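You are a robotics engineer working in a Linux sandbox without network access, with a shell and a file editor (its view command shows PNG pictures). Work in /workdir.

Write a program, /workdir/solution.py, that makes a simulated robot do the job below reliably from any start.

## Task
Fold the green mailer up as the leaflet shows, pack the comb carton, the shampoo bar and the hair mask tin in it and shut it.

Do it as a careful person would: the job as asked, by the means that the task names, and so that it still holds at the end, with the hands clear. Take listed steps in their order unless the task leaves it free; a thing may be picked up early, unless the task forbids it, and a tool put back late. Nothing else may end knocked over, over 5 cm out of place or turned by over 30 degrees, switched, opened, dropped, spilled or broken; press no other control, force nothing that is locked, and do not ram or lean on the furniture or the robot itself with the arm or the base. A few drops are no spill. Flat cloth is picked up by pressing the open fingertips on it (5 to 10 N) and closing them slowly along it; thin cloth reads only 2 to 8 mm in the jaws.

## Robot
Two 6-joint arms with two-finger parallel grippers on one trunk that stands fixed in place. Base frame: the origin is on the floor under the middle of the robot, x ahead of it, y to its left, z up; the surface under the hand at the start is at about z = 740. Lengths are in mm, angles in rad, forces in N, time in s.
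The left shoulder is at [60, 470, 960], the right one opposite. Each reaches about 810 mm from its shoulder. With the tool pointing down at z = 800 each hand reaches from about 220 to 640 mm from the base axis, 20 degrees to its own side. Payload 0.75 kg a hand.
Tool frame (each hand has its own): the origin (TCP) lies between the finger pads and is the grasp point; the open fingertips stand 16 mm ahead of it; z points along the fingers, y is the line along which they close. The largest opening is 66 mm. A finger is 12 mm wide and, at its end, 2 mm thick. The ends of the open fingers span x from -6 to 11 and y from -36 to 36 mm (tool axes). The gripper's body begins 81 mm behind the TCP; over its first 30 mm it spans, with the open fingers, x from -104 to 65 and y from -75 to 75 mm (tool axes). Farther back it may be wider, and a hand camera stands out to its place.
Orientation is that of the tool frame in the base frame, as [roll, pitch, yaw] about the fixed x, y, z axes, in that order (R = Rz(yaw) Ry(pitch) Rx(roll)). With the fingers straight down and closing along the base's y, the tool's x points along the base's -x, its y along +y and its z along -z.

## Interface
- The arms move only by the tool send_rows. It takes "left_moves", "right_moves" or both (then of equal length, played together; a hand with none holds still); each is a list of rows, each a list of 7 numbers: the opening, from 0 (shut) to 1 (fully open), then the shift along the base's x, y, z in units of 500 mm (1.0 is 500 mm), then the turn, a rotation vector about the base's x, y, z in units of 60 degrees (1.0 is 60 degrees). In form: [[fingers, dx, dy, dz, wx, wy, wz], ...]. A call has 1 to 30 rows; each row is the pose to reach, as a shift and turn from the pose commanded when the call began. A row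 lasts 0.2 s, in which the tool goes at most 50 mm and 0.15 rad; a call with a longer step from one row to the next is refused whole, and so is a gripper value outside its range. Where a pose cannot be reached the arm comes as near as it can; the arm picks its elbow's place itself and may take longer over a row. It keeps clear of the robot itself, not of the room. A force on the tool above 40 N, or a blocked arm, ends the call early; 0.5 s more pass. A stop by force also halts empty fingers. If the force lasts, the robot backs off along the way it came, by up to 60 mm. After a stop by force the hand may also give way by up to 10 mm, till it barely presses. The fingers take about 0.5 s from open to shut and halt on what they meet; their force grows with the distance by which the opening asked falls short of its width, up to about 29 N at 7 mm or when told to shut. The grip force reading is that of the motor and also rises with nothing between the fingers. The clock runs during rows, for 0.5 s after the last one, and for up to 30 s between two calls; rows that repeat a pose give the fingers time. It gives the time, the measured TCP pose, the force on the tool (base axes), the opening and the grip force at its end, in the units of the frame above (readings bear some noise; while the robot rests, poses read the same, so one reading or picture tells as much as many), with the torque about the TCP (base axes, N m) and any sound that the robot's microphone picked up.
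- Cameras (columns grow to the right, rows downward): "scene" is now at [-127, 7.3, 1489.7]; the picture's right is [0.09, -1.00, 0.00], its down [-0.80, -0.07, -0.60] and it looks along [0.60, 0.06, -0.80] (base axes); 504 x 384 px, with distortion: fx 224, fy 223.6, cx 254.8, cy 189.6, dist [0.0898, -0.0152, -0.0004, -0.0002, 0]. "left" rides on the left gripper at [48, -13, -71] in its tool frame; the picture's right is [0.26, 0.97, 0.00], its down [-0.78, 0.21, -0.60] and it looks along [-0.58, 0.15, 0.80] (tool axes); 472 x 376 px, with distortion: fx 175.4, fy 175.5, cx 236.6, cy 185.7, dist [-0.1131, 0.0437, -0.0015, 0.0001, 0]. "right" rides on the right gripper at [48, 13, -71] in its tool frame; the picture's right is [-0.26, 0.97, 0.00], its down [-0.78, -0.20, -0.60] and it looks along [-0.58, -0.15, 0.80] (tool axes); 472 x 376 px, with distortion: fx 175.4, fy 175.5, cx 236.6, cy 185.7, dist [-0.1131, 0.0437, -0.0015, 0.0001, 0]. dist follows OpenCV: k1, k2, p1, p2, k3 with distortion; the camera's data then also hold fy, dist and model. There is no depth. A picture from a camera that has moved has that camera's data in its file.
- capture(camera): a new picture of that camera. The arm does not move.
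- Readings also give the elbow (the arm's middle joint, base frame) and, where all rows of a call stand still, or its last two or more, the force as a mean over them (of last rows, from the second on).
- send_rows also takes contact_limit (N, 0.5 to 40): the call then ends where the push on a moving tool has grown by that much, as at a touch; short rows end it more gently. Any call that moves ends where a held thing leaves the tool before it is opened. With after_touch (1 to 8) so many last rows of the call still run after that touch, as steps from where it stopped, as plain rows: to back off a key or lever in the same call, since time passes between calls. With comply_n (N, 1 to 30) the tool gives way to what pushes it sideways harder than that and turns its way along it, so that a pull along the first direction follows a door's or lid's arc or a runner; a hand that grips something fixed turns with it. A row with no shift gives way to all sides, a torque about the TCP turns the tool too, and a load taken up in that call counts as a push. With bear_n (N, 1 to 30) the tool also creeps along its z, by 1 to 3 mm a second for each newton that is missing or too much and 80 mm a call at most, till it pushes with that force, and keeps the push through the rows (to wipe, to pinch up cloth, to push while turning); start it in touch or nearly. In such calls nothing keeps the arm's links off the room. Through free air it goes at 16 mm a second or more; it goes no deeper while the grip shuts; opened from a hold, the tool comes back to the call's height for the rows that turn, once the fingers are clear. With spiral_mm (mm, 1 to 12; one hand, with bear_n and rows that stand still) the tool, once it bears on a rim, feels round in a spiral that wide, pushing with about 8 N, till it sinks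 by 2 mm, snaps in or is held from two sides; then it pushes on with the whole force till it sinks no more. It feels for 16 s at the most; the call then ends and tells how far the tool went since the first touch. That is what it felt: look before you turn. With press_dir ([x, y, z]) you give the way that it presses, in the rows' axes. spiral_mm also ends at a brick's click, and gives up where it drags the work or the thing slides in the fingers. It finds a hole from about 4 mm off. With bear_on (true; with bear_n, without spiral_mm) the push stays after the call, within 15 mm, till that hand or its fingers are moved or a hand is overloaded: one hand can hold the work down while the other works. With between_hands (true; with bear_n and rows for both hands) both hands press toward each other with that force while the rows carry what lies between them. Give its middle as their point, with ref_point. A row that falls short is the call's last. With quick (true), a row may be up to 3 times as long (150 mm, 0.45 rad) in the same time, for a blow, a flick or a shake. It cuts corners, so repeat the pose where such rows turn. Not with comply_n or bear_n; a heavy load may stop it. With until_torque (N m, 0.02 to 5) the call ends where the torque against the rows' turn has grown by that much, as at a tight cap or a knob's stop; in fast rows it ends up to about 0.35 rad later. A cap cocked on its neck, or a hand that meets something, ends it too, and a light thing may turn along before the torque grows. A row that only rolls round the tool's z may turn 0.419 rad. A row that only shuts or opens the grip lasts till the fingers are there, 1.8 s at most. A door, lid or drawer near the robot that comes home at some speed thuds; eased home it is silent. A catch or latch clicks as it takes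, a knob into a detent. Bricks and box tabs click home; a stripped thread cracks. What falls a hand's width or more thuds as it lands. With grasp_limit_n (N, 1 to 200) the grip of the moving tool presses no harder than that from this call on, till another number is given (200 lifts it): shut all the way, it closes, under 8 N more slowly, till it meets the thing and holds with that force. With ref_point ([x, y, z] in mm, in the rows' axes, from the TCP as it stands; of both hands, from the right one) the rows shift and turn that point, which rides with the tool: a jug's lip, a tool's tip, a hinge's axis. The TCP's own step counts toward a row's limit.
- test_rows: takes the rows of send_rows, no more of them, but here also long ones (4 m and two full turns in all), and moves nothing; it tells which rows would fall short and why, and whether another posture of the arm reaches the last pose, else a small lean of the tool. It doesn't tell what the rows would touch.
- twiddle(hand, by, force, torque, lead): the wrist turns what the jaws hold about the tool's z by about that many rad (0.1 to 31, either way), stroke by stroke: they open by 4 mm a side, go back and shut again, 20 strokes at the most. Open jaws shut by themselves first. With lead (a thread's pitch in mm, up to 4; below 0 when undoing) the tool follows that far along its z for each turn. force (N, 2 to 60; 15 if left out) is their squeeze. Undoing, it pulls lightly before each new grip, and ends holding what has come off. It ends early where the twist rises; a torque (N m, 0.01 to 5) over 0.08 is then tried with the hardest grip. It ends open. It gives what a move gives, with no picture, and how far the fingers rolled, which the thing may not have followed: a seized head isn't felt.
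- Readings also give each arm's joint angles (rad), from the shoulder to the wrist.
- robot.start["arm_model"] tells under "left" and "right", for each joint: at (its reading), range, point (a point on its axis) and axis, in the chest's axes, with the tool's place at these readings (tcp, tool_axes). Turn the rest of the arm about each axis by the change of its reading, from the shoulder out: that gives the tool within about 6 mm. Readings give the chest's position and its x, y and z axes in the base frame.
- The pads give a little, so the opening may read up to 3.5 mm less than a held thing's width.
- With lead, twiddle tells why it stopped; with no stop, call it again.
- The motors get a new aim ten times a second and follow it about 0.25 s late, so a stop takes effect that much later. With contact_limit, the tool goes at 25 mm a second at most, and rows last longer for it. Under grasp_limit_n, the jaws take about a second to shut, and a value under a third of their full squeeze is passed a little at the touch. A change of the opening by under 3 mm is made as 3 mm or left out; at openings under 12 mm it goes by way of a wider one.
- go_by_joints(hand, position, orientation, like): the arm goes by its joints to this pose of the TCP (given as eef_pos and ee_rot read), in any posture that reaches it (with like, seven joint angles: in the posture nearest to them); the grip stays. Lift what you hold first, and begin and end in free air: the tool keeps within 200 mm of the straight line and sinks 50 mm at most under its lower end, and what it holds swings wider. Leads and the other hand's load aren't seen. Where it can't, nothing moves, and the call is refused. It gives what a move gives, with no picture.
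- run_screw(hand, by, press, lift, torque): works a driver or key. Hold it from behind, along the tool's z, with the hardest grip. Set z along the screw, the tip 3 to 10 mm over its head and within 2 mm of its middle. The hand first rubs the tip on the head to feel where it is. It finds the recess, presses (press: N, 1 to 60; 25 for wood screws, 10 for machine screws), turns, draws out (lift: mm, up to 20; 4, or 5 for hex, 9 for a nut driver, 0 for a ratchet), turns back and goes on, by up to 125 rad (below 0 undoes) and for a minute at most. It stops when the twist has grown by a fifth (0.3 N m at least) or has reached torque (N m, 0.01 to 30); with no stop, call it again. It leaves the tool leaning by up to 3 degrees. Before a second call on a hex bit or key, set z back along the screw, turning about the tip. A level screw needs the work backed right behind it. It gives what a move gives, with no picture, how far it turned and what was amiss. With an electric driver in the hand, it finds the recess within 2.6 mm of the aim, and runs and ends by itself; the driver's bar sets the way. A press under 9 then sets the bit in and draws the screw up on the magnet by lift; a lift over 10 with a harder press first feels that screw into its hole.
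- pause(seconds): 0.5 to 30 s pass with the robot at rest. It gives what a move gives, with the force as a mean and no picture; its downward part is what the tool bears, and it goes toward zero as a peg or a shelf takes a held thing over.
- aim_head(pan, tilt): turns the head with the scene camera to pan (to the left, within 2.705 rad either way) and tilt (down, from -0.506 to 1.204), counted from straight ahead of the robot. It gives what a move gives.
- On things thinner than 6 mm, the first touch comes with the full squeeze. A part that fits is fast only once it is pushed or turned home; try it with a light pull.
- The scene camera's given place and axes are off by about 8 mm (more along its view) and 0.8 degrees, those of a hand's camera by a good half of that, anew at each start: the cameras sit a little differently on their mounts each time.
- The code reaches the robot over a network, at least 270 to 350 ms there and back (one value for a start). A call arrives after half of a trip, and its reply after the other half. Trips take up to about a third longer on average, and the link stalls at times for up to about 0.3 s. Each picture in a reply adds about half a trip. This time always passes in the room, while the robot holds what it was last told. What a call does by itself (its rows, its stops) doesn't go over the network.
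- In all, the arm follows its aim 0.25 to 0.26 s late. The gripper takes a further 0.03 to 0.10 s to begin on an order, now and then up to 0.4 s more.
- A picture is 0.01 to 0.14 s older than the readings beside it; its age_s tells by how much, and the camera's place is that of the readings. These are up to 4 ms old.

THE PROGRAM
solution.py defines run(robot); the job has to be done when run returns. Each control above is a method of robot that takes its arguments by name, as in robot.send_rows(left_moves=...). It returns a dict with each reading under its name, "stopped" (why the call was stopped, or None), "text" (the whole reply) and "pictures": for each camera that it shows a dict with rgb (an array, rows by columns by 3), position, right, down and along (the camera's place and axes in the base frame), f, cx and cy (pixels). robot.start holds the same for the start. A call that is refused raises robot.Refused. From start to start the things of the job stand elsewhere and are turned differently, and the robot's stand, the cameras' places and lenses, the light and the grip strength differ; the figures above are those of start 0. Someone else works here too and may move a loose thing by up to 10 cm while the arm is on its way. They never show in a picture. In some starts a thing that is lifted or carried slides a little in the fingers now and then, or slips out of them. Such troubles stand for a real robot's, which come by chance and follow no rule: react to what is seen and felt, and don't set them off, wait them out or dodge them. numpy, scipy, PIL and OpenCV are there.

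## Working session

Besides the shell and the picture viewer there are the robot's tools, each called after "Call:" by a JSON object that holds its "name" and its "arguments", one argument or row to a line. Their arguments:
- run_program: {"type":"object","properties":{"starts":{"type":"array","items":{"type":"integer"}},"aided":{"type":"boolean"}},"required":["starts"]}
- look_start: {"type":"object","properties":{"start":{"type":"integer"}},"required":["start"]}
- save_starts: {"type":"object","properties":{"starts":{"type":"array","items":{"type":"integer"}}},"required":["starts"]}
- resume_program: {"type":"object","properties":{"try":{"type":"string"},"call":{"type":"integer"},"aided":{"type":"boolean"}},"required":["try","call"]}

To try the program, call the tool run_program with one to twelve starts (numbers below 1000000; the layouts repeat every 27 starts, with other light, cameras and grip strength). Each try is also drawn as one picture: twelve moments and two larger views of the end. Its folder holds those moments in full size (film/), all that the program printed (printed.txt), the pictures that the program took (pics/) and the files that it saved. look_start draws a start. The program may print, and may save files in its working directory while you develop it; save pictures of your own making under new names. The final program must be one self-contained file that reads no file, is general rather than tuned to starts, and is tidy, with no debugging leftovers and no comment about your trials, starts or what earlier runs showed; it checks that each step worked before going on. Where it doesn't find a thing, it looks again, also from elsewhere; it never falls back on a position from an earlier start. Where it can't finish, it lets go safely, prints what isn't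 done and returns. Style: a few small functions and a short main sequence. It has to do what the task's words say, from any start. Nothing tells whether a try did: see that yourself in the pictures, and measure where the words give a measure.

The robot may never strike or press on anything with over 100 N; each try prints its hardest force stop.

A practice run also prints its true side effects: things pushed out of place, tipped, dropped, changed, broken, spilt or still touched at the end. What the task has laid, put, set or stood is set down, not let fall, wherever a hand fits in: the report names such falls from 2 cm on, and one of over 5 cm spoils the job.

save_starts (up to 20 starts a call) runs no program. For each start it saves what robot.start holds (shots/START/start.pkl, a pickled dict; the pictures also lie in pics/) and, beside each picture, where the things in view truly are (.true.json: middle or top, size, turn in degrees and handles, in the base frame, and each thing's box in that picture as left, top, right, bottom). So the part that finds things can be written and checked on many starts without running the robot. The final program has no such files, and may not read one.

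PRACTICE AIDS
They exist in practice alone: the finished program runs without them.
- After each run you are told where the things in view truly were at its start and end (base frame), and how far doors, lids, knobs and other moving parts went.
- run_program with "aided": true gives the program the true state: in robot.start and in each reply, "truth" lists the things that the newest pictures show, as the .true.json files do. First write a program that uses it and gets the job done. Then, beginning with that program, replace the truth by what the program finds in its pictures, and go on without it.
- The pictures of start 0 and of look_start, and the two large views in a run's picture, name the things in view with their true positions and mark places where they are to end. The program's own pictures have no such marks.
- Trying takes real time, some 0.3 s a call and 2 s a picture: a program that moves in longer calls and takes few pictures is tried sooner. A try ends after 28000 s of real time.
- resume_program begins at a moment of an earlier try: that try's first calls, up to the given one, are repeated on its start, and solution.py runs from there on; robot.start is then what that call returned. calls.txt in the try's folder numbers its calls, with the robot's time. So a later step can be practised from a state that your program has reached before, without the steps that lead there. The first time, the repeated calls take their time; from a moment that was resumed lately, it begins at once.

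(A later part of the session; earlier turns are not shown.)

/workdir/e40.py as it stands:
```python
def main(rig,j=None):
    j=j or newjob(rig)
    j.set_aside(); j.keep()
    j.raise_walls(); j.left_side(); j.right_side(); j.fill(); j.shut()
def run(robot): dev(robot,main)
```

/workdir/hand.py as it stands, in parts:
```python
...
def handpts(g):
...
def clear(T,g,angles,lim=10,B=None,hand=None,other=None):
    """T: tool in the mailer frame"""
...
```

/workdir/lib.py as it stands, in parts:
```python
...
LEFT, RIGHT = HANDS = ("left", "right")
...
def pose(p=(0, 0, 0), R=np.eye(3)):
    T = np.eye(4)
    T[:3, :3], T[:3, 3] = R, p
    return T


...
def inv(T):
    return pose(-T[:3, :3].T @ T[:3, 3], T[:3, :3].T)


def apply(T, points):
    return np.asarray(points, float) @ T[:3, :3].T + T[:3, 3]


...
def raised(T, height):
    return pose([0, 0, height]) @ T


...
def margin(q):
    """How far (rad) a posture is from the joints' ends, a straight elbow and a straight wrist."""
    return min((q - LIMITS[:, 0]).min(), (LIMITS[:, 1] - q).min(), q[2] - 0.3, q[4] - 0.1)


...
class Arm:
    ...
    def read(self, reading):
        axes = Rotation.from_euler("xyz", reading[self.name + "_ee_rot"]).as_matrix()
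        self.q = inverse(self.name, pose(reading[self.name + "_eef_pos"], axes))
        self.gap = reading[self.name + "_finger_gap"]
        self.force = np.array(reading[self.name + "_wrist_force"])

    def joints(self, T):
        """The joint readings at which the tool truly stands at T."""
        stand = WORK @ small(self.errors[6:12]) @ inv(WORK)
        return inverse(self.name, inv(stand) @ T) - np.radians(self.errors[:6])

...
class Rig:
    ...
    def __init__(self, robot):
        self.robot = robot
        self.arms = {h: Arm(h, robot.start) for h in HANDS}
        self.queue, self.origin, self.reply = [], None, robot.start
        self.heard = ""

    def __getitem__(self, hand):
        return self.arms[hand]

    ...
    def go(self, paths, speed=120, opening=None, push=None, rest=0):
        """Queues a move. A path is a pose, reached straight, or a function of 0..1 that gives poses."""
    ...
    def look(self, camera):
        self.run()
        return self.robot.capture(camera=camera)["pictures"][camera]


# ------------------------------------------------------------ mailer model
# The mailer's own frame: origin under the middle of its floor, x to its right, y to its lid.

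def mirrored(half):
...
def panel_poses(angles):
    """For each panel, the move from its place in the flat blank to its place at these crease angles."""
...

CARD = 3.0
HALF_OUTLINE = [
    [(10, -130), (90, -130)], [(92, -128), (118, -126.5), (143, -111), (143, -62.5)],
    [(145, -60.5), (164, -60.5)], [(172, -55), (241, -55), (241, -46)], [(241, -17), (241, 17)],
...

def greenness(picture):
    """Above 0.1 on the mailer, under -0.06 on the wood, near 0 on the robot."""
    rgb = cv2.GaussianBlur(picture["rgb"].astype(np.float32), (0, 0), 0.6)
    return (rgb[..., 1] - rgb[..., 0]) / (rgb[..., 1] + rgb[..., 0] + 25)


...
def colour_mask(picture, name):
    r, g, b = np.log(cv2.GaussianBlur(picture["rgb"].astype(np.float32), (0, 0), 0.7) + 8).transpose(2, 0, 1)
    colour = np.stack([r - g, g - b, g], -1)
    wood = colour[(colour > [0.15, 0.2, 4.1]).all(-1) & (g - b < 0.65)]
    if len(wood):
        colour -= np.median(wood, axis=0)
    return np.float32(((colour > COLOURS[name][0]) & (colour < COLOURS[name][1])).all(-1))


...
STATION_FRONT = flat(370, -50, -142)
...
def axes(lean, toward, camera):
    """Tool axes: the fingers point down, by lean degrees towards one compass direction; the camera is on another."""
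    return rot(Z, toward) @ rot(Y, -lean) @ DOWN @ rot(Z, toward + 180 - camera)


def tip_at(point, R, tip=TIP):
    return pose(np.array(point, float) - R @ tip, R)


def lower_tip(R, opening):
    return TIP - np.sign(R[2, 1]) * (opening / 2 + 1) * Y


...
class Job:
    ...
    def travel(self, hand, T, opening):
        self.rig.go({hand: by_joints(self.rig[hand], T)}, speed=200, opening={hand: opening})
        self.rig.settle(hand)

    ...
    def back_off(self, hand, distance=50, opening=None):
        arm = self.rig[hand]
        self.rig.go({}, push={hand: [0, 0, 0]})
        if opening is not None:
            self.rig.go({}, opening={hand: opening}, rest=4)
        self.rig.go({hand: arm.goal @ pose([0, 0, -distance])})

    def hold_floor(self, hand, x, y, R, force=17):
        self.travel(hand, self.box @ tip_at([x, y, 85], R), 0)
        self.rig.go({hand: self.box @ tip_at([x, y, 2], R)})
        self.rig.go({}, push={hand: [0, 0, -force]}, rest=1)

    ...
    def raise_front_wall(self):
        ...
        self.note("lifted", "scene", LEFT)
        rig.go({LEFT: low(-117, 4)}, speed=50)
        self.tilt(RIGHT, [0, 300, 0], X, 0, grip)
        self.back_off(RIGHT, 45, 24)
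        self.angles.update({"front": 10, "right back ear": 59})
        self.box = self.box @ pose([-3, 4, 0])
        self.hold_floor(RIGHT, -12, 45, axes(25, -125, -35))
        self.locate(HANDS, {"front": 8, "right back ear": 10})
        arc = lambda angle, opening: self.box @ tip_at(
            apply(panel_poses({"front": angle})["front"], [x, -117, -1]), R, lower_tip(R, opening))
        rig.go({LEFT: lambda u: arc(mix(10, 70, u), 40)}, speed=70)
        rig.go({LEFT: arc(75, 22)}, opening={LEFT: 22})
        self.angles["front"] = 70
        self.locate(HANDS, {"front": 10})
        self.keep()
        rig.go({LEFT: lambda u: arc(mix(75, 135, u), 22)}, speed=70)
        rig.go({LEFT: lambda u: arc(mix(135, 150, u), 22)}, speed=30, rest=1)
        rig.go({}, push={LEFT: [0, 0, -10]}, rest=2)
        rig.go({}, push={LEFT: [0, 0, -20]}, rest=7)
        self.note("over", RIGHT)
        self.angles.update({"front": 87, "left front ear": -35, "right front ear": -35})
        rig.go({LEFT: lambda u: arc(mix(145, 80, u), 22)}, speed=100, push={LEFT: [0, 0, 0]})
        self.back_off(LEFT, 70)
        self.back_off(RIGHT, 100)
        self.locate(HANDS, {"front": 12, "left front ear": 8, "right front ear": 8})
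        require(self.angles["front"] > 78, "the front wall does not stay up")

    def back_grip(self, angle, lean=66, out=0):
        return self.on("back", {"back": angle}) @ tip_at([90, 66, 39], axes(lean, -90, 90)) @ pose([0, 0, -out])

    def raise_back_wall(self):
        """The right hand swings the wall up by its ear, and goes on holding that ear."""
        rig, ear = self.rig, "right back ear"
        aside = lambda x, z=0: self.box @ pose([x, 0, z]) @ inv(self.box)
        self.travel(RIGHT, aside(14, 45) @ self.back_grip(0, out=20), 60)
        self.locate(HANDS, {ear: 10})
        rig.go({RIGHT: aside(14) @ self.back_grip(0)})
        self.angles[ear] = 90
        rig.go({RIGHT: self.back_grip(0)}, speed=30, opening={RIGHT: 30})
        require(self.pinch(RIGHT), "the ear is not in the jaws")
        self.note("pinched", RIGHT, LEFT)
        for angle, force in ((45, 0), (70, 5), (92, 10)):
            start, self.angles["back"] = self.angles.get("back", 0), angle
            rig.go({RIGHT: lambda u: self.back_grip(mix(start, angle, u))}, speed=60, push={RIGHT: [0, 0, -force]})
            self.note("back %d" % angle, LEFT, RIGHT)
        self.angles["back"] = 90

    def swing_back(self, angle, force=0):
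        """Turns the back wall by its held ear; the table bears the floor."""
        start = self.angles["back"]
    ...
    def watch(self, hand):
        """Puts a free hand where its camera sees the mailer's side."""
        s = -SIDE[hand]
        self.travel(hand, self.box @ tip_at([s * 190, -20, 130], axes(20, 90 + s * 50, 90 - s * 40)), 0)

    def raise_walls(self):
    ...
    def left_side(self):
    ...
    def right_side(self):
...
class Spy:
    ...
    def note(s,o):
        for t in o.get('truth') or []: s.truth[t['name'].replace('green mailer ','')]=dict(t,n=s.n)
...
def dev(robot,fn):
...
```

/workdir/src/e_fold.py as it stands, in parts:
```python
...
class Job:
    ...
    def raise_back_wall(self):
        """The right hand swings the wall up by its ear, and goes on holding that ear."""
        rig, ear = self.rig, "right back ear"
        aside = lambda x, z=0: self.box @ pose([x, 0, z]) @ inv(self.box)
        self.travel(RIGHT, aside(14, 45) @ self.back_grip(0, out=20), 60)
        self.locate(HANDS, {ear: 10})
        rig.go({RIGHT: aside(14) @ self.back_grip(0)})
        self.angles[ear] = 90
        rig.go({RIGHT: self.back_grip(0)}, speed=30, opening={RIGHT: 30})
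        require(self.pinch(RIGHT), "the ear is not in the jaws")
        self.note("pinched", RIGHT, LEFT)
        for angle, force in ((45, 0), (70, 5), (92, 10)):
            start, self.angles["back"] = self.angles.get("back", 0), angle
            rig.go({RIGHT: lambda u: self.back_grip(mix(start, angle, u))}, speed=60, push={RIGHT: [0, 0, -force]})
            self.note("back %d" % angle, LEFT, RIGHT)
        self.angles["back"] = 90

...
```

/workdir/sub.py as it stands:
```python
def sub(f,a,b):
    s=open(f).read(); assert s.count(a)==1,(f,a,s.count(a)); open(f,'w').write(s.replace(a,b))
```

```bash
cd /workdir && python3 - <<'E'
from sub import sub
f='src/e_fold.py'
sub(f,'''        arc = lambda angle, opening: self.box @ tip_at(
            apply(panel_poses({"front": angle})["front"], [x, -117, -1]), R, lower_tip(R, opening))
''','''        arc = lambda angle, opening: self.box @ tip_at(apply(
            panel_poses({"front": angle})["front"], [x, np.interp(angle, [75, 135], [-117, -123]), -1]), R, lower_tip(R, opening))
''')
sub(f,'''        rig.go({}, push={LEFT: [0, 0, -10]}, rest=2)
        rig.go({}, push={LEFT: [0, 0, -20]}, rest=7)
''','''        for force in (10, 20, 29):
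            rig.go({}, push={LEFT: self.box[:3, :3] @ [0, 0.35 * force, -0.94 * force]}, rest=force // 4)
''')
sub(f,'"front": 87, "left front ear": -35, "right front ear": -35','"front": 90, "left front ear": -38, "right front ear": -38')
sub(f,'''        self.travel(RIGHT, aside(14, 45) @ self.back_grip(0, out=20), 60)
''','''        self.travel(RIGHT, aside(14, 45) @ self.back_grip(0, out=20), 60)
        self.hold_floor(LEFT, 10, 5, axes(22, 50, 50), 14)
''')
sub(f,'''            self.note("back %d" % angle, LEFT, RIGHT)
''','''            self.note("back %d" % angle, LEFT, RIGHT)
            if angle == 45:
                self.back_off(LEFT, 100)
                self.watch(LEFT)
''')
f='src/b_arm.py'
sub(f,'''        self.heard = ""

''','''        self.heard = ""
        self.gains = {camera: white_balance(picture) for camera, picture in robot.start["pictures"].items()}

''')
sub(f,'''        return self.robot.capture(camera=camera)["pictures"][camera]
''','''        picture = self.robot.capture(camera=camera)["pictures"][camera]
        return {**picture, "rgb": picture["rgb"] * self.gains[camera]}
''')
f='src/c_see.py'
sub(f,'''def greenness(picture):''','''def colours(picture):
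    """Redness, yellowness and lightness."""
    r, g, b = np.log(cv2.GaussianBlur(picture["rgb"].astype(np.float32), (0, 0), 0.7) + 8).transpose(2, 0, 1)
    return np.stack([r - g, g - b, g], -1)


def wood_colour(colour):
    wood = colour[((colour > [0.07, 0.2, 4.3]) & (colour < [0.55, 0.6, 9])).all(-1)]
    return np.median(wood, axis=0) if len(wood) > 300 else WOOD


def white_balance(picture):
    """The gains that take a camera's colour cast off the table's wood."""
    red, yellow, _ = wood_colour(colours(picture)) - WOOD
    return np.exp(1.07 * np.array([-red, 0, yellow]))


def greenness(picture):''')
sub(f,'''CARD = 3.0
''','''CARD = 3.0
WOOD = np.array([0.25, 0.33, 4.8])
''')
sub(f,'''# The mailer's own frame: origin under the middle of its floor, x to its right, y to its lid.
''','')
f='src/c_wares.py'
sub(f,'''    r, g, b = np.log(cv2.GaussianBlur(picture["rgb"].astype(np.float32), (0, 0), 0.7) + 8).transpose(2, 0, 1)
    colour = np.stack([r - g, g - b, g], -1)
    wood = colour[(colour > [0.15, 0.2, 4.1]).all(-1) & (g - b < 0.65)]
    if len(wood):
        colour -= np.median(wood, axis=0)
''','''    colour = colours(picture)
    colour -= wood_colour(colour)
''')
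E
./build.sh e40.py; cat > t4.py <<'E'
import sys,pickle,glob
exec(open('lib.py').read())
from PIL import Image
np.set_printoptions(precision=2)
res=[]
for d in sorted(glob.glob('runs/06[48]*'))+sorted(glob.glob('shots/*')):
  for c in ('scene','left','right'):
    fs=sorted(glob.glob(d+f'/pics/*{c}.png'))[:6]
    G=[];W=[]; gains=white_balance({'rgb':np.array(Image.open(fs[0]))[...,:3]})
    for f in fs:
        p={'rgb':np.array(Image.open(f))[...,:3]*gains}; rgb=p['rgb']
        g=greenness(p); gr=(g>0.04)&(rgb[...,1]>rgb[...,2])
        if gr.sum()>500: G.append(np.median(g[gr])); W.append(wood_colour(colours(p)))
    if G: res.append((np.mean(G),*np.mean(W,0),d,c,gains))
res.sort(key=lambda r:r[0])
for r in res[:4]+res[-4:]: print(np.array(r[:4]),r[4:])
A=np.array([r[:4] for r in res]); print(len(A),A.mean(0),A.std(0))
E
python3 t4.py; cat > e49.py <<'E'
def main(rig,j=None):
    j.raise_walls(); j.left_side(); j.right_side()
def run(robot): dev(robot,main)
E
python3 dry.py e49.py L 0 | cut -c1-170
```

```text
[0.15 0.26 0.37 4.7 ] ('runs/068_start109', 'left', array([0.88, 1.  , 1.03]))
[0.15 0.25 0.33 4.84] ('shots/26', 'left', array([1.  , 1.  , 0.95]))
[0.15 0.24 0.31 4.98] ('shots/23', 'left', array([1.04, 1.  , 0.94]))
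[0.15 0.26 0.38 4.81] ('runs/064_start106', 'left', array([0.98, 1.  , 0.96]))
[0.17 0.25 0.33 4.88] ('runs/068_start107', 'right', array([1.03, 1.  , 0.99]))
[0.17 0.25 0.32 4.82] ('runs/068_start112', 'right', array([1.05, 1.  , 0.97]))
[0.17 0.25 0.33 4.71] ('shots/6', 'right', array([1.04, 1.  , 1.01]))
[0.17 0.25 0.33 4.92] ('shots/13', 'right', array([1.14, 1.  , 0.91]))
111 [0.16 0.25 0.33 4.81] [0.   0.   0.01 0.09]
    9s peeled 50 {'r.fing-back': 4} 
   17s under {'r.fing-back': 1} 
   40s keep {'l.fing-front': 4, 'r.fing-floor': 9, 'r.fing-back': 9} 
   45s over {'l.fing-front': 0, 'l.rail-front': 0, 'l.rail-left front ear': 0, 'l.cam-front': 9} 
   48s keep {'l.fing-front': 0} 
   62s pinched {'r.low': 16, 'l.fing-floor': 9, 'l.fing-front': 0, 'l.rail-front': 0, 'l.mount-front': 1} 
   64s back 45 {'hh': 23, 'r.cam-lid': 0, 'r.cam-right wing': 0, 'r.fing-back': 0, 'r.fing-lid': 0, 'r.fing-right wing': 0, 'r.rail-lid': 0, 'r.rail-right wing': 0, 'r.bo
   78s back 70 {'hh': 22, 'l.fing-front': 1, 'r.cam-lid': 0, 'r.cam-right wing': 0} 
   79s back 92 {'r.rail-front': 10, 'r.mount-right front ear': 6, 'r.cam-lid': 0, 'r.cam-right wing': 0} 
   81s keep {'r.fing-back': 0, 'r.fing-lid': 0, 'r.fing-right wing': 0, 'r.rail-lid': 0, 'r.rail-right wing': 0, 'r.body-lid': 0, 'r.body-tuck': 0, 'r.body-right wing': 1
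   92s ear 65 {'r.fing-back': 2, 'r.fing-lid': 3, 'r.fing-right wing': 6, 'r.rail-right wing': 3, 'r.cam-lid': 0, 'r.cam-tuck': 7, 'r.cam-right wing': 0, 'r.rail-front': 
   94s ear 110 {'r.cam-lid': 0, 'r.cam-right wing': 0, 'r.mount-right front ear': 7} 
   97s ear 165 {'hh': 26, 'r.rail-front': 6, 'r.rail-right front ear': 8, 'r.mount-front': 7, 'r.mount-right front ear': 2} 
  115s pinched {'hh': 28, 'r.fing-back': 0, 'r.fing-lid': 0, 'r.fing-right wing': 0, 'r.rail-lid': 0, 'r.rail-right wing': 0, 'r.body-lid': 0, 'r.body-tuck': 0, 'r.body-r
  122s ear 140 {'l.fing-front': 4} 
  124s ear 162 {'l.fing-front': 0} 
  129s done {'l.fing-front': 0} 
  139s under {'l.low': 19} 
  151s squeezed {'r.rail-front': 10, 'r.mount-right front ear': 6} 
  177s held {'l.rail-tuck': 9} 
  188s ear 165 {'hh': 24} 
  197s pinched {'hh': 28} 
  200s ear 45 {'hh': 26} 
  204s ear 140 {'r.fing-front': 4} 
  206s ear 162 {'r.fing-front': 0} 
  211s done {'r.fing-front': 0} 
  230s under {'r.low': 19, 'r.fing-right wing': 9, 'r.rail-tuck': 4, 'l.fing-front': 0} 
  241s squeezed {'hh': 28} 
  251s pressed {'hh': 28} 
  254s pressed {'hh': 28} 
  260s pressed {'hh': 25} 
0 rows time 260
```

```bash
cd /workdir && cat > e50.py <<'E'
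def main(rig,j=None):
    j.box=STATION_FRONT@pose([-3,4,0]); j.angles={'front':90,'left front ear':-38,'right front ear':-38,'right back ear':90}
    H=handpts(0); HR=handpts(2); PR=np.vstack([apply(j.back_grip(a),np.vstack(list(HR.values()))) for a in (0,15,30,45)]); tr=cKDTree(PR)
    out=[]
    for x in (-10,10,25):
     for y in (5,20):
      for lean in (8,15,22):
        for to in (20,50,80,110):
            for cam in range(0,360,45):
                T=j.box@tip_at([x,y,2],axes(lean,to,cam)); m=min(margin(rig[LEFT].joints(raised(T,z))) for z in (0,90))
                if m<0.25: continue
                c=[int(v.rsplit(' ',1)[1]) for b in (0,45) for v in clear(inv(j.box)@T,0,{**j.angles,'back':b},lim=25) if 'floor' not in v and not v.startswith('fing-back')]
                hh=tr.query(apply(T,np.vstack(list(H.values()))))[0].min()
                out.append((min(c+[25,hh/1.5]),x,y,lean,to,cam,round(m,2),int(hh),np.degrees(rig[LEFT].joints(T)).astype(int)))
    out.sort(key=lambda r:-r[0]-r[1]*.1)
    for o in out[:14]: print(o)
    print(np.degrees(rig[LEFT].joints(j.box@tip_at([-24,-100,100],axes(50,55,-35)))).astype(int))
E
python3 dry.py e50.py L 0 | cut -c1-170
```

```text
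(0, 25, 5, 22, 80, 0, np.float64(0.29), 13, array([60, 53, 66,  0, 38, 98]))
(0, 25, 5, 22, 80, 45, np.float64(0.3), 12, array([ 60,  53,  67,   0,  37, 143]))
(0, 25, 5, 22, 80, 135, np.float64(0.29), 12, array([  61,   53,   66,    0,   37, -126]))
(0, 25, 5, 22, 80, 180, np.float64(0.29), 10, array([ 61,  53,  66,   0,  38, -81]))
(0, 25, 5, 22, 80, 225, np.float64(0.29), 2, array([ 61,  53,  65,   0,  38, -36]))
(0, 25, 5, 22, 80, 270, np.float64(0.28), 2, array([60, 53, 65,  0, 38,  8]))
(0, 25, 5, 22, 80, 315, np.float64(0.29), 9, array([60, 53, 65,  0, 38, 53]))
(0, 25, 5, 22, 110, 0, np.float64(0.25), 4, array([ 64,  55,  61, -16,  45, 112]))
(0, 25, 5, 22, 110, 45, np.float64(0.26), 3, array([ 65,  55,  62, -16,  44, 158]))
(0, 25, 5, 22, 110, 90, np.float64(0.26), 3, array([  65,   55,   62,  -16,   44, -156]))
(0, 25, 5, 22, 110, 135, np.float64(0.25), 3, array([  65,   55,   61,  -16,   45, -111]))
(0, 10, 5, 22, 50, 45, np.float64(0.25), 16, array([ 55,  55,  62,  18,  45, 127]))
(0, 10, 5, 22, 50, 135, np.float64(0.25), 17, array([  55,   55,   62,   18,   45, -142]))
(0, 10, 5, 22, 80, 0, np.float64(0.3), 13, array([59, 52, 67,  1, 37, 95]))
[ 44  24 114  91  31 -32]
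0 rows time 0
```

```bash
cd /workdir && sed -n '/def boxpts/,$p' hand.py | head -50; cat >> e50.py <<'E'
    T=j.box@tip_at([0,5,2],axes(20,80,225)); print(clear(inv(j.box)@T,0,{**j.angles,'back':0},lim=25),clear(inv(j.box)@T,0,{**j.angles,'back':45},lim=25))
E
python3 dry.py e50.py L 0 | cut -c1-270 | tail -3
```

```text
def boxpts(x,y,z,n=8):
    g=grid(*[np.linspace(a,b,max(2,int((b-a)/n)+1)) for a,b in (x,y,z)]); 
    return g[(np.isin(g[:,0],x)|np.isin(g[:,1],y)|np.isin(g[:,2],z))]
def handpts(g):
    P={}
    f=[]
    for d in np.arange(0,82,3.):
        for s in (1,-1):
            for x in np.linspace(-5-d*.28,5+d*.28,5):
                for y in (0,2+min(d*.44,32)): f.append([2.5+x,s*(g/2+y),16-d])
    f=np.array(f); P['tip']=f[f[:,2]>3]; P['fing']=f[f[:,2]<=3]
    w=max(62,g/2+42)
    P['rail']=boxpts((-30,30),(-w,w),(-111,-70)); P['body']=boxpts((-35,35),(-35,35),(-210,-111))
    P['mount']=boxpts((-104,-30),(-22,22),(-140,-88)); P['cam']=boxpts((30,65),(-28,28),(-111,-68))
    return P
def pdist(name,T,pts):
    p=apply(inv(T),pts); poly=np.array(PANELS[name][3],float); a=poly; b=np.roll(poly,-1,0); d=b-a
    r=p[:,None,:2]-a; t=np.clip((r*d).sum(2)/(d*d).sum(1),0,1); e=np.linalg.norm(r-t[...,None]*d,axis=2).min(1)
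    ins=((d[:,0]*r[...,1]-d[:,1]*r[...,0])>=0).all(1)
    return np.hypot(np.where(ins,0,e),np.maximum(abs(p[:,2]-1.5)-1.5,0)).min()
def clear(T,g,angles,lim=10,B=None,hand=None,other=None):
    """T: tool in the mailer frame"""
    out=[]; PP=panel_poses(angles); H={k:apply(T,v) for k,v in handpts(g).items()}
    for k,p in H.items():
        for n in PANELS:
            d=pdist(n,PP[n],p)
            if d<lim and k!='tip': out.append('%s-%s %.0f'%(k,n,d))
        if p[:,2].min()<lim and k not in('tip','fing'): out.append('%s-table %.0f'%(k,p[:,2].min()))
        if B is not None:
            b=apply(B,p); m=(b[:,2]<850)&(b[:,2]>780)
            if m.any() and b[m,0].min()<200: out.append('%s-platform %.0f'%(k,b[m,0].min()))
    if hand: out.append('margin %.2f'%margin(inverse(hand,B@T)))
    if other:
        from scipy.spatial import cKDTree
        out.append('other %.0f'%cKDTree(apply(other[0],np.vstack(list(handpts(other[1]).values())))).query(np.vstack(list(H.values())))[0].min())
    return out
I=np.eye(4)
[ 44  24 114  91  31 -32]
['fing-floor 9', 'fing-front 0', 'rail-front 1', 'cam-front 0', 'cam-left front ear 24'] ['fing-floor 9', 'fing-front 0', 'rail-front 1', 'cam-front 0', 'cam-left front ear 24']
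0 rows time 0
```

```bash
cd /workdir && sed -i 's/for y in (5,20)/for y in (25,40)/; s/for x in (-10,10,25)/for x in (-25,-10,10)/; s/m<0.25/m<0.18/' e50.py && python3 dry.py e50.py L 0 | cut -c1-170 | head -14
```

```text
(np.float64(0.5063031000904347), 10, 25, 22, 110, 90, np.float64(0.19), 0, array([  63,   59,   54,  -15,   48, -160]))
(0, 10, 25, 22, 80, 0, np.float64(0.23), 2, array([58, 57, 58,  1, 42, 95]))
(0, 10, 25, 22, 80, 45, np.float64(0.23), 1, array([ 58,  56,  59,   1,  41, 140]))
(0, 10, 25, 22, 80, 135, np.float64(0.23), 1, array([  59,   56,   59,    1,   41, -128]))
(0, 10, 25, 22, 80, 180, np.float64(0.22), 1, array([ 59,  57,  58,   1,  42, -83]))
(0, 10, 25, 22, 80, 225, np.float64(0.22), 1, array([ 59,  57,  57,   1,  42, -38]))
(0, 10, 25, 22, 80, 270, np.float64(0.22), 4, array([59, 57, 57,  1, 42,  6]))
(0, 10, 25, 22, 80, 315, np.float64(0.22), 3, array([58, 57, 58,  1, 42, 50]))
(0, 10, 25, 22, 110, 0, np.float64(0.18), 0, array([ 63,  59,  53, -14,  48, 109]))
(0, 10, 25, 22, 110, 45, np.float64(0.19), 2, array([ 63,  59,  54, -15,  48, 154]))
(0, 10, 25, 22, 110, 135, np.float64(0.19), 1, array([  63,   59,   54,  -15,   48, -115]))
(0, -10, 25, 22, 80, 0, np.float64(0.23), 18, array([56, 56, 59,  2, 41, 93]))
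(0, -10, 25, 22, 80, 45, np.float64(0.24), 11, array([ 56,  56,  60,   2,  41, 138]))
(0, -10, 25, 22, 80, 135, np.float64(0.24), 11, array([  57,   56,   60,    2,   41, -131]))
```

```bash
cd /workdir && cat > e50.py <<'E'
def main(rig,j=None):
    j.box=STATION_FRONT@pose([-3,4,0]); j.angles={'front':93,'left front ear':-38,'right front ear':-38,'right back ear':90}
    H=handpts(0); HR=handpts(2); PR=np.vstack([apply(j.back_grip(a),np.vstack(list(HR.values()))) for a in (0,15,30,45)]); tr=cKDTree(PR)
    for x,y,lean,to,cam in ((-45,20,18,80,225),(-45,20,15,80,270),(-60,20,15,60,270),(-60,20,15,60,225),(-70,20,15,40,220),(-70,20,12,60,270),(-70,10,15,20,200)):
                T=j.box@tip_at([x,y,2],axes(lean,to,cam)); m=min(margin(rig[LEFT].joints(raised(T,z))) for z in (0,90))
                c=[v for b in (0,45) for v in clear(inv(j.box)@T,0,{**j.angles,'back':b},lim=25) if 'floor' not in v]
                hh=tr.query(apply(T,np.vstack(list(H.values()))))[0].min()
                print(x,y,lean,to,cam,round(m,2),int(hh),np.degrees(rig[LEFT].joints(T)).astype(int),set(c))
E
python3 dry.py e50.py L 0 | cut -c1-270 | head -14
```

```text
-45 20 18 80 225 0.21 1 [ 53  58  55   3  48 -44] {'cam-left front ear 4', 'fing-front 8', 'cam-front 0', 'rail-front 0'}
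-45 20 15 80 270 0.16 22 [53 60 49  2 54  0] {'cam-left front ear 13', 'cam-front 0'}
-60 20 15 60 270 0.13 42 [50 62 45  9 59 -5] {'fing-left outer 25', 'cam-front 2', 'cam-left front ear 0'}
-60 20 15 60 225 0.13 12 [ 50  62  46   9  58 -50] {'fing-left outer 22', 'cam-front 0', 'cam-left front ear 0', 'fing-front 13', 'rail-front 2'}
-70 20 15 40 220 0.05 25 [ 48  67  36  12  68 -57] {'fing-left front ear 19', 'rail-front 6', 'rail-left front ear 17', 'cam-left front ear 15', 'fing-left outer 14', 'cam-front 16', 'fing-front 17'}
-70 20 12 60 270 0.07 48 [50 65 38  6 65 -4] {'cam-left front ear 1', 'fing-left outer 17', 'cam-front 0'}
-70 10 15 20 200 -0.01 26 [ 47  70  29  14  76 -77] {'fing-front 20', 'fing-left front ear 19', 'fing-left outer 14', 'rail-left front ear 8', 'rail-front 8'}
0 rows time 0
```

```bash
cd /workdir && python3 - <<'E'
from sub import sub
f='src/e_fold.py'
sub(f,'''        self.hold_floor(LEFT, 10, 5, axes(22, 50, 50), 14)
''','''        stop = lambda y, z: self.box @ tip_at([50, y, z], axes(50, 55, -35))
        self.travel(LEFT, stop(-105, 40), 0)
''')
sub(f,'''        self.note("pinched", RIGHT, LEFT)
        for angle''','''        rig.go({LEFT: stop(-75, 10)}, speed=60)
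        rig.go({LEFT: stop(-64, 10)}, speed=25, rest=1)
        self.note("pinched", RIGHT, LEFT)
        for angle''')
sub(f,'''                self.back_off(LEFT, 100)
                self.watch(LEFT)
''','''                self.back_off(LEFT, 100)
''')
E
python3 dry.py e49.py L 0 | cut -c1-270 | sed -n 5,11p; ./build.sh e40.py
```

```text
   48s keep {'l.fing-front': 0} 
   59s pinched {'l.low': 17, 'r.low': 16, 'l.fing-front': 3, 'l.mount-front': 9} 
   61s back 45 {'l.low': 17, 'r.cam-lid': 0, 'r.cam-right wing': 0, 'r.fing-back': 0, 'r.fing-lid': 0, 'r.fing-right wing': 0, 'r.rail-lid': 0, 'r.rail-right wing': 0, 'r.body-lid': 0, 'r.body-tuck': 0, 'r.body-right wing': 0} 
   63s back 70 {'l.low': 17, 'r.cam-lid': 0, 'r.cam-right wing': 0} 
   64s back 92 {'r.rail-front': 10, 'r.mount-right front ear': 6, 'r.cam-lid': 0, 'r.cam-right wing': 0} 
   66s keep {'r.fing-back': 0, 'r.fing-lid': 0, 'r.fing-right wing': 0, 'r.rail-lid': 0, 'r.rail-right wing': 0, 'r.body-lid': 0, 'r.body-tuck': 0, 'r.body-right wing': 1, 'r.mount-lid': 5, 'r.mount-tuck': 4, 'r.mount-right wing': 8, 'r.cam-lid': 0, 'r.cam-right wing': 
   83s ear 65 {'r.fing-back': 2, 'r.fing-lid': 3, 'r.fing-right wing': 6, 'r.rail-right wing': 3, 'r.cam-lid': 0, 'r.cam-tuck': 7, 'r.cam-right wing': 0, 'r.rail-front': 6, 'r.rail-right front ear': 8, 'r.mount-front': 7, 'r.mount-right front ear': 2} 
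```

```bash
cd /workdir && sed -i 's/tip_at(\[50, y, z\], axes(50, 55, -35))/tip_at([50, y, z], axes(50, 62, -28))/' src/e_fold.py && python3 dry.py e49.py L 0 | cut -c1-170 | sed -n 6,6p; ./build.sh e40.py
```

```text
   59s pinched {'l.plat': 189, 'l.low': 17, 'r.low': 16, 'l.fing-front': 4} 
```

Call:
{"name": "run_program", "arguments": {
  "starts": [109,112,113,114,115],
  "aided": true
}}

```text
start 109: the program ran to its end; ended at 941 s after 388 calls; force stops 0; side effects: none; picture: runs/070_start109/film.png
truly, at the start (base frame, mm): green mailer middle [344.0, -108.0, 741.0], turned -99.0 degrees; comb carton middle [554.0, 131.0, 748.0], turned 8.0 degrees; green mailer inside top [348.0, -108.0, 743.0], turned -99.0 degrees; shampoo bar middle [320.0, 216.0, 750.0], turned -120.0 degrees; hair mask tin middle [486.0, 237.0, 749.0], turned -101.0 degrees; green mailer front wall middle [251.0, -93.0, 741.0], turned to 0.0 degrees (shut 90.0, open 0.0); green mailer right outer wall middle [324.0, -235.0, 741.0], turned to -0.0 degrees (shut 90.0, open 0.0); green mailer back wall middle [437.0, -122.0, 741.0], turned to -0.0 degrees (shut 90.0, open 0.0); green mailer right front ear middle [234.0, -208.0, 741.0], turned to -0.0 degrees (shut 90.0, open 0.0); green mailer right back ear middle [418.0, -237.0, 741.0], turned to 0.0 degrees (shut 90.0, open 0.0); green mailer right wall top middle [318.0, -273.0, 741.0], turned to 0.0 degrees (shut 90.0, open 0.0); green mailer left outer wall middle [364.0, 20.0, 741.0], turned to -0.0 degrees (shut 90.0, open 0.0); green mailer left inner wall middle [376.0, 96.0, 741.0], turned to 0.0 degrees (shut 90.0, open 0.0); green mailer left front ear middle [270.0, 22.0, 741.0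], turned to -0.0 degrees (shut 90.0, open 0.0); green mailer left back ear middle [454.0, -7.0, 741.0], turned to 0.0 degrees (shut 90.0, open 0.0); green mailer right inner wall middle [312.0, -311.0, 741.0], turned to 0.0 degrees (shut 90.0, open 0.0)
truly, at the end (base frame, mm): green mailer right wall top middle [434.0, -111.0, 813.0], turned to 81.2 degrees (shut 90.0, open 0.0); green mailer right outer wall middle [434.0, -115.0, 777.0], turned to 89.7 degrees (shut 90.0, open 0.0); green mailer right inner wall middle [434.0, -108.0, 779.0], turned to 98.2 degrees (shut 90.0, open 0.0); green mailer left wall top middle [436.0, 69.0, 813.0], turned to 81.3 degrees (shut 90.0, open 0.0); green mailer left outer wall middle [436.0, 72.0, 777.0], turned to 89.7 degrees (shut 90.0, open 0.0); green mailer left inner wall middle [436.0, 65.0, 779.0], turned to 98.1 degrees (shut 90.0, open 0.0); green mailer lid middle [435.0, -21.0, 810.0], turned to 91.2 degrees (shut 90.0, open 0.0); green mailer front wall middle [376.0, -21.0, 777.0], turned to 89.3 degrees (shut 90.0, open 0.0)
truly, parts that move: green mailer front wall turns from 90 (shut) to 0 (open) degrees: 0 at the start, 0 to 159.5 on the way, 89.3 at the end; green mailer right outer wall turns from 90 (shut) to 0 (open) degrees: -0 at the start, -0.3 to 90.3 on the way, 89.7 at the end; green mailer back wall turns from 90 (shut) to 0 (open) degrees: -0 at the start, -0.5 to 92.4 on the way, 91.1 at the end; green mailer right front ear turns from 90 (shut) to 0 (open) degrees: -0 at the start, -71.7 to 152.3 on the way, 89.5 at the end; green mailer right back ear turns from 90 (shut) to 0 (open) degrees: 0 at the start, 0 to 161.9 on the way, 89.5 at the end; green mailer right wall top turns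 from 90 (shut) to 0 (open) degrees: 0 at the start, 0 to 95.1 on the way, 81.2 at the end; green mailer left outer wall turns from 90 (shut) to 0 (open) degrees: -0 at the start, -0 to 90.4 on the way, 89.7 at the end; green mailer left inner wall turns from 90 (shut) to 0 (open) degrees: 0 at the start, 0 to 109.7 on the way, 98.1 at the end

start 112: the program ran to its end; ended at 901 s after 387 calls; force stops 0; side effects: none; picture: runs/070_start112/film.png
truly, at the start (base frame, mm): green mailer middle [336.0, -100.0, 741.0], turned -71.0 degrees; comb carton middle [578.0, 148.0, 748.0], turned -115.0 degrees; green mailer inside top [340.0, -98.0, 743.0], turned -71.0 degrees; shampoo bar middle [340.0, 215.0, 750.0], turned 106.0 degrees; hair mask tin middle [505.0, 261.0, 749.0], turned 81.0 degrees; green mailer front wall middle [247.0, -131.0, 741.0], turned to 0.0 degrees (shut 90.0, open 0.0); green mailer back wall middle [426.0, -68.0, 741.0], turned to -0.0 degrees (shut 90.0, open 0.0); green mailer left inner wall middle [268.0, 95.0, 741.0], turned to 0.0 degrees (shut 90.0, open 0.0); green mailer right outer wall middle [379.0, -221.0, 741.0], turned to -0.0 degrees (shut 90.0, open 0.0); green mailer left outer wall middle [294.0, 22.0, 741.0], turned to -0.0 degrees (shut 90.0, open 0.0); green mailer left wall top middle [281.0, 59.0, 741.0], turned to 0.0 degrees (shut 90.0, open 0.0); green mailer right front ear middle [287.0, -240.0, 741.0], turned to -0.0 degrees (shut 90.0, open 0.0); green mailer left front ear middle [210.0, -20.0, 741.0], turned to -0.0 degrees (shut 90.0, open 0.0); green mailer right back ear middle [463.0, -179.0, 741.0], turned to 0.0 degrees (shut 90.0, open 0.0); green mailer left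 back ear middle [386.0, 41.0, 741.0], turned to 0.0 degrees (shut 90.0, open 0.0); green mailer left lid wing middle [478.0, 65.0, 741.0], turned to 0.0 degrees (shut 90.0, open 0.0)
truly, at the end (base frame, mm): green mailer right wall top middle [420.0, -108.0, 813.0], turned to 80.8 degrees (shut 90.0, open 0.0); green mailer right outer wall middle [420.0, -111.0, 777.0], turned to 89.7 degrees (shut 90.0, open 0.0); green mailer right inner wall middle [420.0, -104.0, 779.0], turned to 98.6 degrees (shut 90.0, open 0.0); green mailer left wall top middle [431.0, 72.0, 813.0], turned to 81.3 degrees (shut 90.0, open 0.0); green mailer left outer wall middle [431.0, 76.0, 777.0], turned to 89.7 degrees (shut 90.0, open 0.0); green mailer left inner wall middle [430.0, 69.0, 779.0], turned to 98.0 degrees (shut 90.0, open 0.0); green mailer lid middle [426.0, -18.0, 810.0], turned to 91.4 degrees (shut 90.0, open 0.0); green mailer front wall middle [366.0, -14.0, 777.0], turned to 89.4 degrees (shut 90.0, open 0.0)
truly, parts that move: green mailer front wall turns from 90 (shut) to 0 (open) degrees: 0 at the start, 0 to 159.3 on the way, 89.4 at the end; green mailer back wall turns from 90 (shut) to 0 (open) degrees: -0 at the start, -0.5 to 92.3 on the way, 90.9 at the end; green mailer left inner wall turns from 90 (shut) to 0 (open) degrees: 0 at the start, 0 to 109.7 on the way, 98 at the end; green mailer right outer wall turns from 90 (shut) to 0 (open) degrees: -0 at the start, -0.1 to 90.3 on the way, 89.7 at the end; green mailer left outer wall turns from 90 (shut) to 0 (open) degrees: -0 at the start, -0 to 90.4 on the way, 89.7 at the end; green mailer left wall top turns from 90 (shut) to 0 (open) degrees: 0 at the start, 0 to 92.6 on the way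, 81.3 at the end; green mailer right front ear turns from 90 (shut) to 0 (open) degrees: -0 at the start, -71.2 to 150.7 on the way, 89.5 at the end; green mailer left front ear turns from 90 (shut) to 0 (open) degrees: -0 at the start, -71.2 to 157 on the way, 89.5 at the end

start 113: the program ran to its end; ended at 471 s after 194 calls; force stops 1, the hardest at 40 N; side effects: order box right back ear is still touched; order box left inner is still touched; picture: runs/070_start113/film.png
truly, at the start (base frame, mm): green mailer middle [307.0, -153.0, 741.0], turned -118.0 degrees; comb carton middle [555.0, -45.0, 748.0], turned 176.0 degrees; green mailer inside top [311.0, -155.0, 743.0], turned -118.0 degrees; shampoo bar middle [333.0, 109.0, 750.0], turned 79.0 degrees; hair mask tin middle [502.0, 80.0, 749.0], turned 101.0 degrees; green mailer left inner wall middle [404.0, 29.0, 741.0], turned to 0.0 degrees (shut 90.0, open 0.0); green mailer left wall top middle [386.0, -5.0, 741.0], turned to 0.0 degrees (shut 90.0, open 0.0); green mailer left front ear middle [279.0, -7.0, 741.0], turned to -0.0 degrees (shut 90.0, open 0.0); green mailer left outer wall middle [367.0, -39.0, 741.0], turned to -0.0 degrees (shut 90.0, open 0.0); green mailer right lid wing middle [422.0, -337.0, 741.0], turned to 0.0 degrees (shut 90.0, open 0.0); green mailer right back ear middle [335.0, -300.0, 741.0], turned to 0.0 degrees (shut 90.0, open 0.0); green mailer lid middle [473.0, -241.0, 741.0], turned to -0.0 degrees (shut 90.0, open 0.0); green mailer back wall middle [391.0, -198.0, 741.0], turned to -0.0 degrees (shut 90.0, open 0.0); green mailer tuck flap middle [552.0, -283.0, 741.0], turned to -0.0 degrees (shut 90.0, open 0.0);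 green mailer left back ear middle [444.0, -94.0, 741.0], turned to 0.0 degrees (shut 90.0, open 0.0); green mailer right outer wall middle [247.0, -267.0, 741.0], turned to -0.0 degrees (shut 90.0, open 0.0)
truly, at the end (base frame, mm): green mailer middle [382.0, -58.0, 742.0], turned -119.0 degrees; comb carton middle [351.0, -769.0, 748.0], turned 59.0 degrees; green mailer inside top [386.0, -60.0, 743.0], turned -119.0 degrees; shampoo bar middle [351.0, -642.0, 750.0], turned 60.0 degrees; green mailer right back ear middle [367.0, -153.0, 775.0], turned to 89.0 degrees (shut 90.0, open 0.0); green mailer left inner wall middle [434.0, 37.0, 808.0], turned to 79.9 degrees (shut 90.0, open 0.0); green mailer right outer wall middle [320.0, -171.0, 742.0], turned to 0.4 degrees (shut 90.0, open 0.0); green mailer left front ear middle [397.0, 39.0, 776.0], turned to 85.4 degrees (shut 90.0, open 0.0); green mailer left wall top middle [450.0, 67.0, 796.0], turned to 39.6 degrees (shut 90.0, open 0.0); green mailer left outer wall middle [438.0, 45.0, 767.0], turned to 46.4 degrees (shut 90.0, open 0.0); green mailer left back ear middle [453.0, 6.0, 775.0], turned to 87.9 degrees (shut 90.0, open 0.0); green mailer right wall top middle [302.0, -206.0, 742.0], turned to 0.1 degrees (shut 90.0, open 0.0); green mailer right front ear middle [262.0, -120.0, 775.0], turned to -36.0 degrees (shut 90.0, open 0.0); green mailer left lid wing middle [484.0, 10.0, 870.0], turned to -1.4 degrees (shut 90.0, open 0.0); green mailer back wall middle [433.0, -86.0, 777.0], turned to 91.5 degrees (shut 90.0, open 0.0); green mailer front wall middle [329.0, -29.0, 777.0], turned to 88.5 degrees (shut 90.0, open 0.0)
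truly, parts that move: green mailer left inner wall turns from 90 (shut) to 0 (open) degrees: 0 at the start, 0 to 112.8 on the way, 79.9 at the end; green mailer left wall top turns from 90 (shut) to 0 (open) degrees: 0 at the start, 0 to 68.2 on the way, 39.6 at the end; green mailer left front ear turns from 90 (shut) to 0 (open) degrees: -0 at the start, -71.2 to 154.8 on the way, 85.4 at the end; green mailer left outer wall turns from 90 (shut) to 0 (open) degrees: -0 at the start, -0.1 to 90.4 on the way, 46.4 at the end; green mailer right lid wing turns from 90 (shut) to 0 (open) degrees: 0 at the start, 0 to 0.4 on the way, 0.4 at the end; green mailer right back ear turns from 90 (shut) to 0 (open) degrees: 0 at the start, 0 to 94.4 on the way, 89 at the end; green mailer lid turns from 90 (shut) to 0 (open) degrees: -0 at the start, -0.3 to 1.8 on the way, -0.3 at the end; green mailer back wall turns from 90 (shut) to 0 (open) degrees: -0 at the start, -0.5 to 92.3 on the way, 91.5 at the end

start 114: the program ran to its end; ended at 987 s after 415 calls; force stops 0; side effects: none; picture: runs/070_start114/film.png
truly, at the start (base frame, mm): green mailer middle [330.0, -105.0, 741.0], turned -90.0 degrees; comb carton middle [405.0, 205.0, 748.0], turned -58.0 degrees; green mailer inside top [334.0, -105.0, 743.0], turned -90.0 degrees; shampoo bar middle [301.0, 189.0, 750.0], turned -109.0 degrees; hair mask tin middle [598.0, 231.0, 749.0], turned 55.0 degrees; green mailer left inner wall middle [331.0, 101.0, 741.0], turned to 0.0 degrees (shut 90.0, open 0.0); green mailer back wall middle [425.0, -105.0, 741.0], turned to -0.0 degrees (shut 90.0, open 0.0); green mailer front wall middle [236.0, -105.0, 741.0], turned to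 0.0 degrees (shut 90.0, open 0.0); green mailer left wall top middle [331.0, 63.0, 741.0], turned to 0.0 degrees (shut 90.0, open 0.0); green mailer left outer wall middle [331.0, 24.0, 741.0], turned to -0.0 degrees (shut 90.0, open 0.0); green mailer right outer wall middle [330.0, -234.0, 741.0], turned to -0.0 degrees (shut 90.0, open 0.0); green mailer left back ear middle [424.0, 11.0, 741.0], turned to 0.0 degrees (shut 90.0, open 0.0); green mailer right back ear middle [423.0, -222.0, 741.0], turned to 0.0 degrees (shut 90.0, open 0.0); green mailer left front ear middle [238.0, 12.0, 741.0], turned to -0.0 degrees (shut 90.0, open 0.0); green mailer right front ear middle [237.0, -221.0, 741.0], turned to -0.0 degrees (shut 90.0, open 0.0); green mailer right wall top middle [330.0, -273.0, 741.0], turned to 0.0 degrees (shut 90.0, open 0.0)
truly, at the end (base frame, mm): green mailer right wall top middle [423.0, -109.0, 812.0], turned to 90.7 degrees (shut 90.0, open 0.0); green mailer right outer wall middle [423.0, -112.0, 777.0], turned to 89.6 degrees (shut 90.0, open 0.0); green mailer right inner wall middle [422.0, -105.0, 777.0], turned to 88.8 degrees (shut 90.0, open 0.0); green mailer left wall top middle [418.0, 71.0, 813.0], turned to 86.0 degrees (shut 90.0, open 0.0); green mailer left outer wall middle [417.0, 75.0, 777.0], turned to 89.6 degrees (shut 90.0, open 0.0); green mailer lid middle [420.0, -19.0, 810.0], turned to 91.3 degrees (shut 90.0, open 0.0); green mailer front wall middle [361.0, -21.0, 777.0], turned to 89.3 degrees (shut 90.0, open 0.0)
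truly, parts that move: green mailer left inner wall turns from 90 (shut) to 0 (open) degrees: 0 at the start, 0 to 111 on the way, 93.4 at the end; green mailer back wall turns from 90 (shut) to 0 (open) degrees: -0 at the start, -0.5 to 92.4 on the way, 91 at the end; green mailer front wall turns from 90 (shut) to 0 (open) degrees: 0 at the start, 0 to 159.9 on the way, 89.3 at the end; green mailer left wall top turns from 90 (shut) to 0 (open) degrees: 0 at the start, 0 to 87.7 on the way, 86 at the end; green mailer left outer wall turns from 90 (shut) to 0 (open) degrees: -0 at the start, -0 to 90.4 on the way, 89.6 at the end; green mailer right outer wall turns from 90 (shut) to 0 (open) degrees: -0 at the start, -0.2 to 90.3 on the way, 89.6 at the end; green mailer left back ear turns from 90 (shut) to 0 (open) degrees: 0 at the start, 0 to 167.7 on the way, 89.5 at the end; green mailer right back ear turns from 90 (shut) to 0 (open) degrees: 0 at the start, -0.2 to 163.1 on the way, 89.5 at the end

start 115: the program ran to its end; ended at 444 s after 182 calls; force stops 1, the hardest at 40 N; side effects: order box right back ear is still touched; picture: runs/070_start115/film.png
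truly, at the start (base frame, mm): green mailer middle [299.0, -259.0, 741.0], turned -106.0 degrees; comb carton middle [603.0, -47.0, 748.0], turned 1.0 degrees; green mailer inside top [303.0, -260.0, 743.0], turned -106.0 degrees; shampoo bar middle [407.0, 65.0, 750.0], turned -90.0 degrees; hair mask tin middle [457.0, -37.0, 749.0], turned -37.0 degrees; green mailer right back ear middle [356.0, -396.0, 741.0], turned to 0.0 degrees (shut 90.0, open 0.0); green mailer right lid wing middle [449.0, -415.0, 741.0], turned to 0.0 degrees (shut 90.0, open 0.0); green mailer right outer wall middle [263.0, -383.0, 741.0], turned to -0.0 degrees (shut 90.0, open 0.0); green mailer right wall top middle [252.0, -420.0, 741.0], turned to 0.0 degrees (shut 90.0, open 0.0); green mailer back wall middle [390.0, -285.0, 741.0], turned to -0.0 degrees (shut 90.0, open 0.0); green mailer lid middle [479.0, -311.0, 741.0], turned to -0.0 degrees (shut 90.0, open 0.0); green mailer right inner wall middle [242.0, -457.0, 741.0], turned to 0.0 degrees (shut 90.0, open 0.0); green mailer left inner wall middle [356.0, -61.0, 741.0], turned to 0.0 degrees (shut 90.0, open 0.0); green mailer left wall top middle [345.0, -97.0, 741.0], turned to 0.0 degrees (shut 90.0, open 0.0); green mailer tuck flap middle [565.0, -335.0, 741.0], turned to -0.0 degrees (shut 90.0, open 0.0); green mailer left front ear middle [242.0, -121.0, 741.0], turned to -0.0 degrees (shut 90.0, open 0.0)
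truly, at the end (base frame, mm): green mailer middle [376.0, -60.0, 742.0], turned -117.0 degrees; comb carton middle [347.0, -770.0, 748.0], turned -101.0 degrees; green mailer inside top [379.0, -61.0, 743.0], turned -117.0 degrees; shampoo bar middle [345.0, -643.0, 750.0], turned -140.0 degrees; green mailer left wall top middle [417.0, 20.0, 813.0], turned to 90.4 degrees (shut 90.0, open 0.0); green mailer right back ear middle [363.0, -154.0, 775.0], turned to 90.8 degrees (shut 90.0, open 0.0); green mailer right outer wall middle [316.0, -174.0, 742.0], turned to 0.5 degrees (shut 90.0, open 0.0); green mailer left inner wall middle [415.0, 17.0, 778.0], turned to 89.0 degrees (shut 90.0, open 0.0); green mailer left outer wall middle [419.0, 23.0, 777.0], turned to 89.6 degrees (shut 90.0, open 0.0); green mailer left back ear middle [445.0, 6.0, 775.0], turned to 89.5 degrees (shut 90.0, open 0.0); green mailer left front ear middle [387.0, 36.0, 777.0], turned to 89.5 degrees (shut 90.0, open 0.0); green mailer left lid wing middle [477.0, 10.0, 870.0], turned to -1.0 degrees (shut 90.0, open 0.0); green mailer right wall top middle [299.0, -209.0, 742.0], turned to 0.0 degrees (shut 90.0, open 0.0); green mailer right front ear middle [257.0, -124.0, 775.0], turned to -36.5 degrees (shut 90.0, open 0.0); green mailer back wall middle [427.0, -86.0, 777.0], turned to 91.0 degrees (shut 90.0, open 0.0); green mailer lid middle [427.0, -86.0, 870.0], turned to -0.9 degrees (shut 90.0, open 0.0)
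truly, parts that move: green mailer right back ear turns from 90 (shut) to 0 (open) degrees: 0 at the start, 0 to 93.2 on the way, 90.8 at the end; green mailer right lid wing turns from 90 (shut) to 0 (open) degrees: 0 at the start, 0 to 0.1 on the way, 0.1 at the end; green mailer right outer wall turns from 90 (shut) to 0 (open) degrees: -0 at the start, -0.3 to 1 on the way, 0.5 at the end; green mailer right wall top turns from 90 (shut) to 0 (open) degrees: 0 at the start, 0 to 0 on the way, 0 at the end; green mailer back wall turns from 90 (shut) to 0 (open) degrees: -0 at the start, -0.5 to 92.3 on the way, 91 at the end; green mailer lid turns from 90 (shut) to 0 (open) degrees: -0 at the start, -0.9 to 1.9 on the way, -0.9 at the end; green mailer right inner wall turns from 90 (shut) to 0 (open) degrees: 0 at the start, 0 to 0 on the way, -0 at the end; green mailer left inner wall turns from 90 (shut) to 0 (open) degrees: 0 at the start, 0 to 110.1 on the way, 89 at the end
```

```bash
cd /workdir; python3 an.py
```

```text
070_start109 peeled50:50 over:159 back92:90/89 ear110:105/90 ear165:165/88 done:84/-36 {178 mv2 fit0.49 err1} outer:81/_/81 pushed:80/100/_/_ {199 mv18 fit0.73 err1} ear110:89/106 ear165:89/161 done:89/85 outer:90/87/_ pushed:80/99/80/99 {257 mv3 fit0.57 err6} tuck:63 free:-1/96 {338 mv7 fit0.56 err6} free:96/96 comb[1 -6 11] t0 sham[-2 1 29] t0 hair[-2 0 48] t0 lid66124:70/108 off:81/81 end:91/_/89/_/_ kept ['250', '306', '351', '355']
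070_start112 peeled50:50 over:159 back92:92/88 ear110:107/89 ear165:166/88 done:84/-35 outer:78/_/82 pushed:80/100/_/_ {203 mv18 fit0.95 err1} ear110:89/104 ear165:89/161 done:89/84 outer:90/86/_ pushed:80/99/80/99 over:90 tuck:63 free:-1/96 free:97/96 comb[2 -7 11] t0 sham[1 -4 29] t0 hair[0 -2 48] t0 lid66124:73/104 off:81/80 end:91/_/89/_/_ kept ['254', '304', '350', '354']
070_start113 peeled50:49 over:159 back92:90/89 ear110:108/89 ear165:160/88 done:85/-36 outer:84/_/81 pushed:68/111/_/_ off:39/_ off:39/_ 
  EXC stopped in row 9 (left hand): the force on the tool passed its limit at 40 N (the readings [('left_side', 1267), ('lock_side', 1137), ('_note', 1606), ('tell', 1570), ('run', 304), ('send', 336), ('require', 23)] kept ['129', '163', '171', '178'] [193] ['stops so far: 1, the hardest at 40 N', 'stopped in row 9 (left hand): the force on the tool passed its limit at 40 N (the readings are from af
070_start114 peeled50:_ peeled50:50 over:159 back92:92/89 ear110:110/90 ear165:167/88 done:84/-37 outer:82/_/81 pushed:71/108/_/_ off:86/_ {223 mv14 fit0.81 err1} ear110:89/106 ear165:89/163 done:89/84 outer:90/90/_ pushed:87/92/76/104 off:87/90 over:90 tuck:63 free:-1/96 free:96/96 comb[-3 -4 11] t0 sham[-1 1 28] t0 hair[0 0 47] t0 lid66124:72/104 off:86/90 end:91/_/89/_/_ kept ['282', '333', '378', '382']
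070_start115 peeled50:50 over:159 back92:92/89 ear110:106/90 ear165:164/89 done:84/-36 outer:83/_/82 pushed:80/100/_/_ off:90/_ 
  EXC stopped in row 8 (left hand): the force on the tool passed its limit at 40 N (the readings [('left_side', 1267), ('lock_side', 1137), ('_note', 1606), ('tell', 1570), ('run', 304), ('send', 336), ('require', 23)] kept ['123', '157', '165', '172'] [181] ['stops so far: 1, the hardest at 40 N', 'stopped in row 8 (left hand): the force on the tool passed its limit at 40 N (the readings are from af
```

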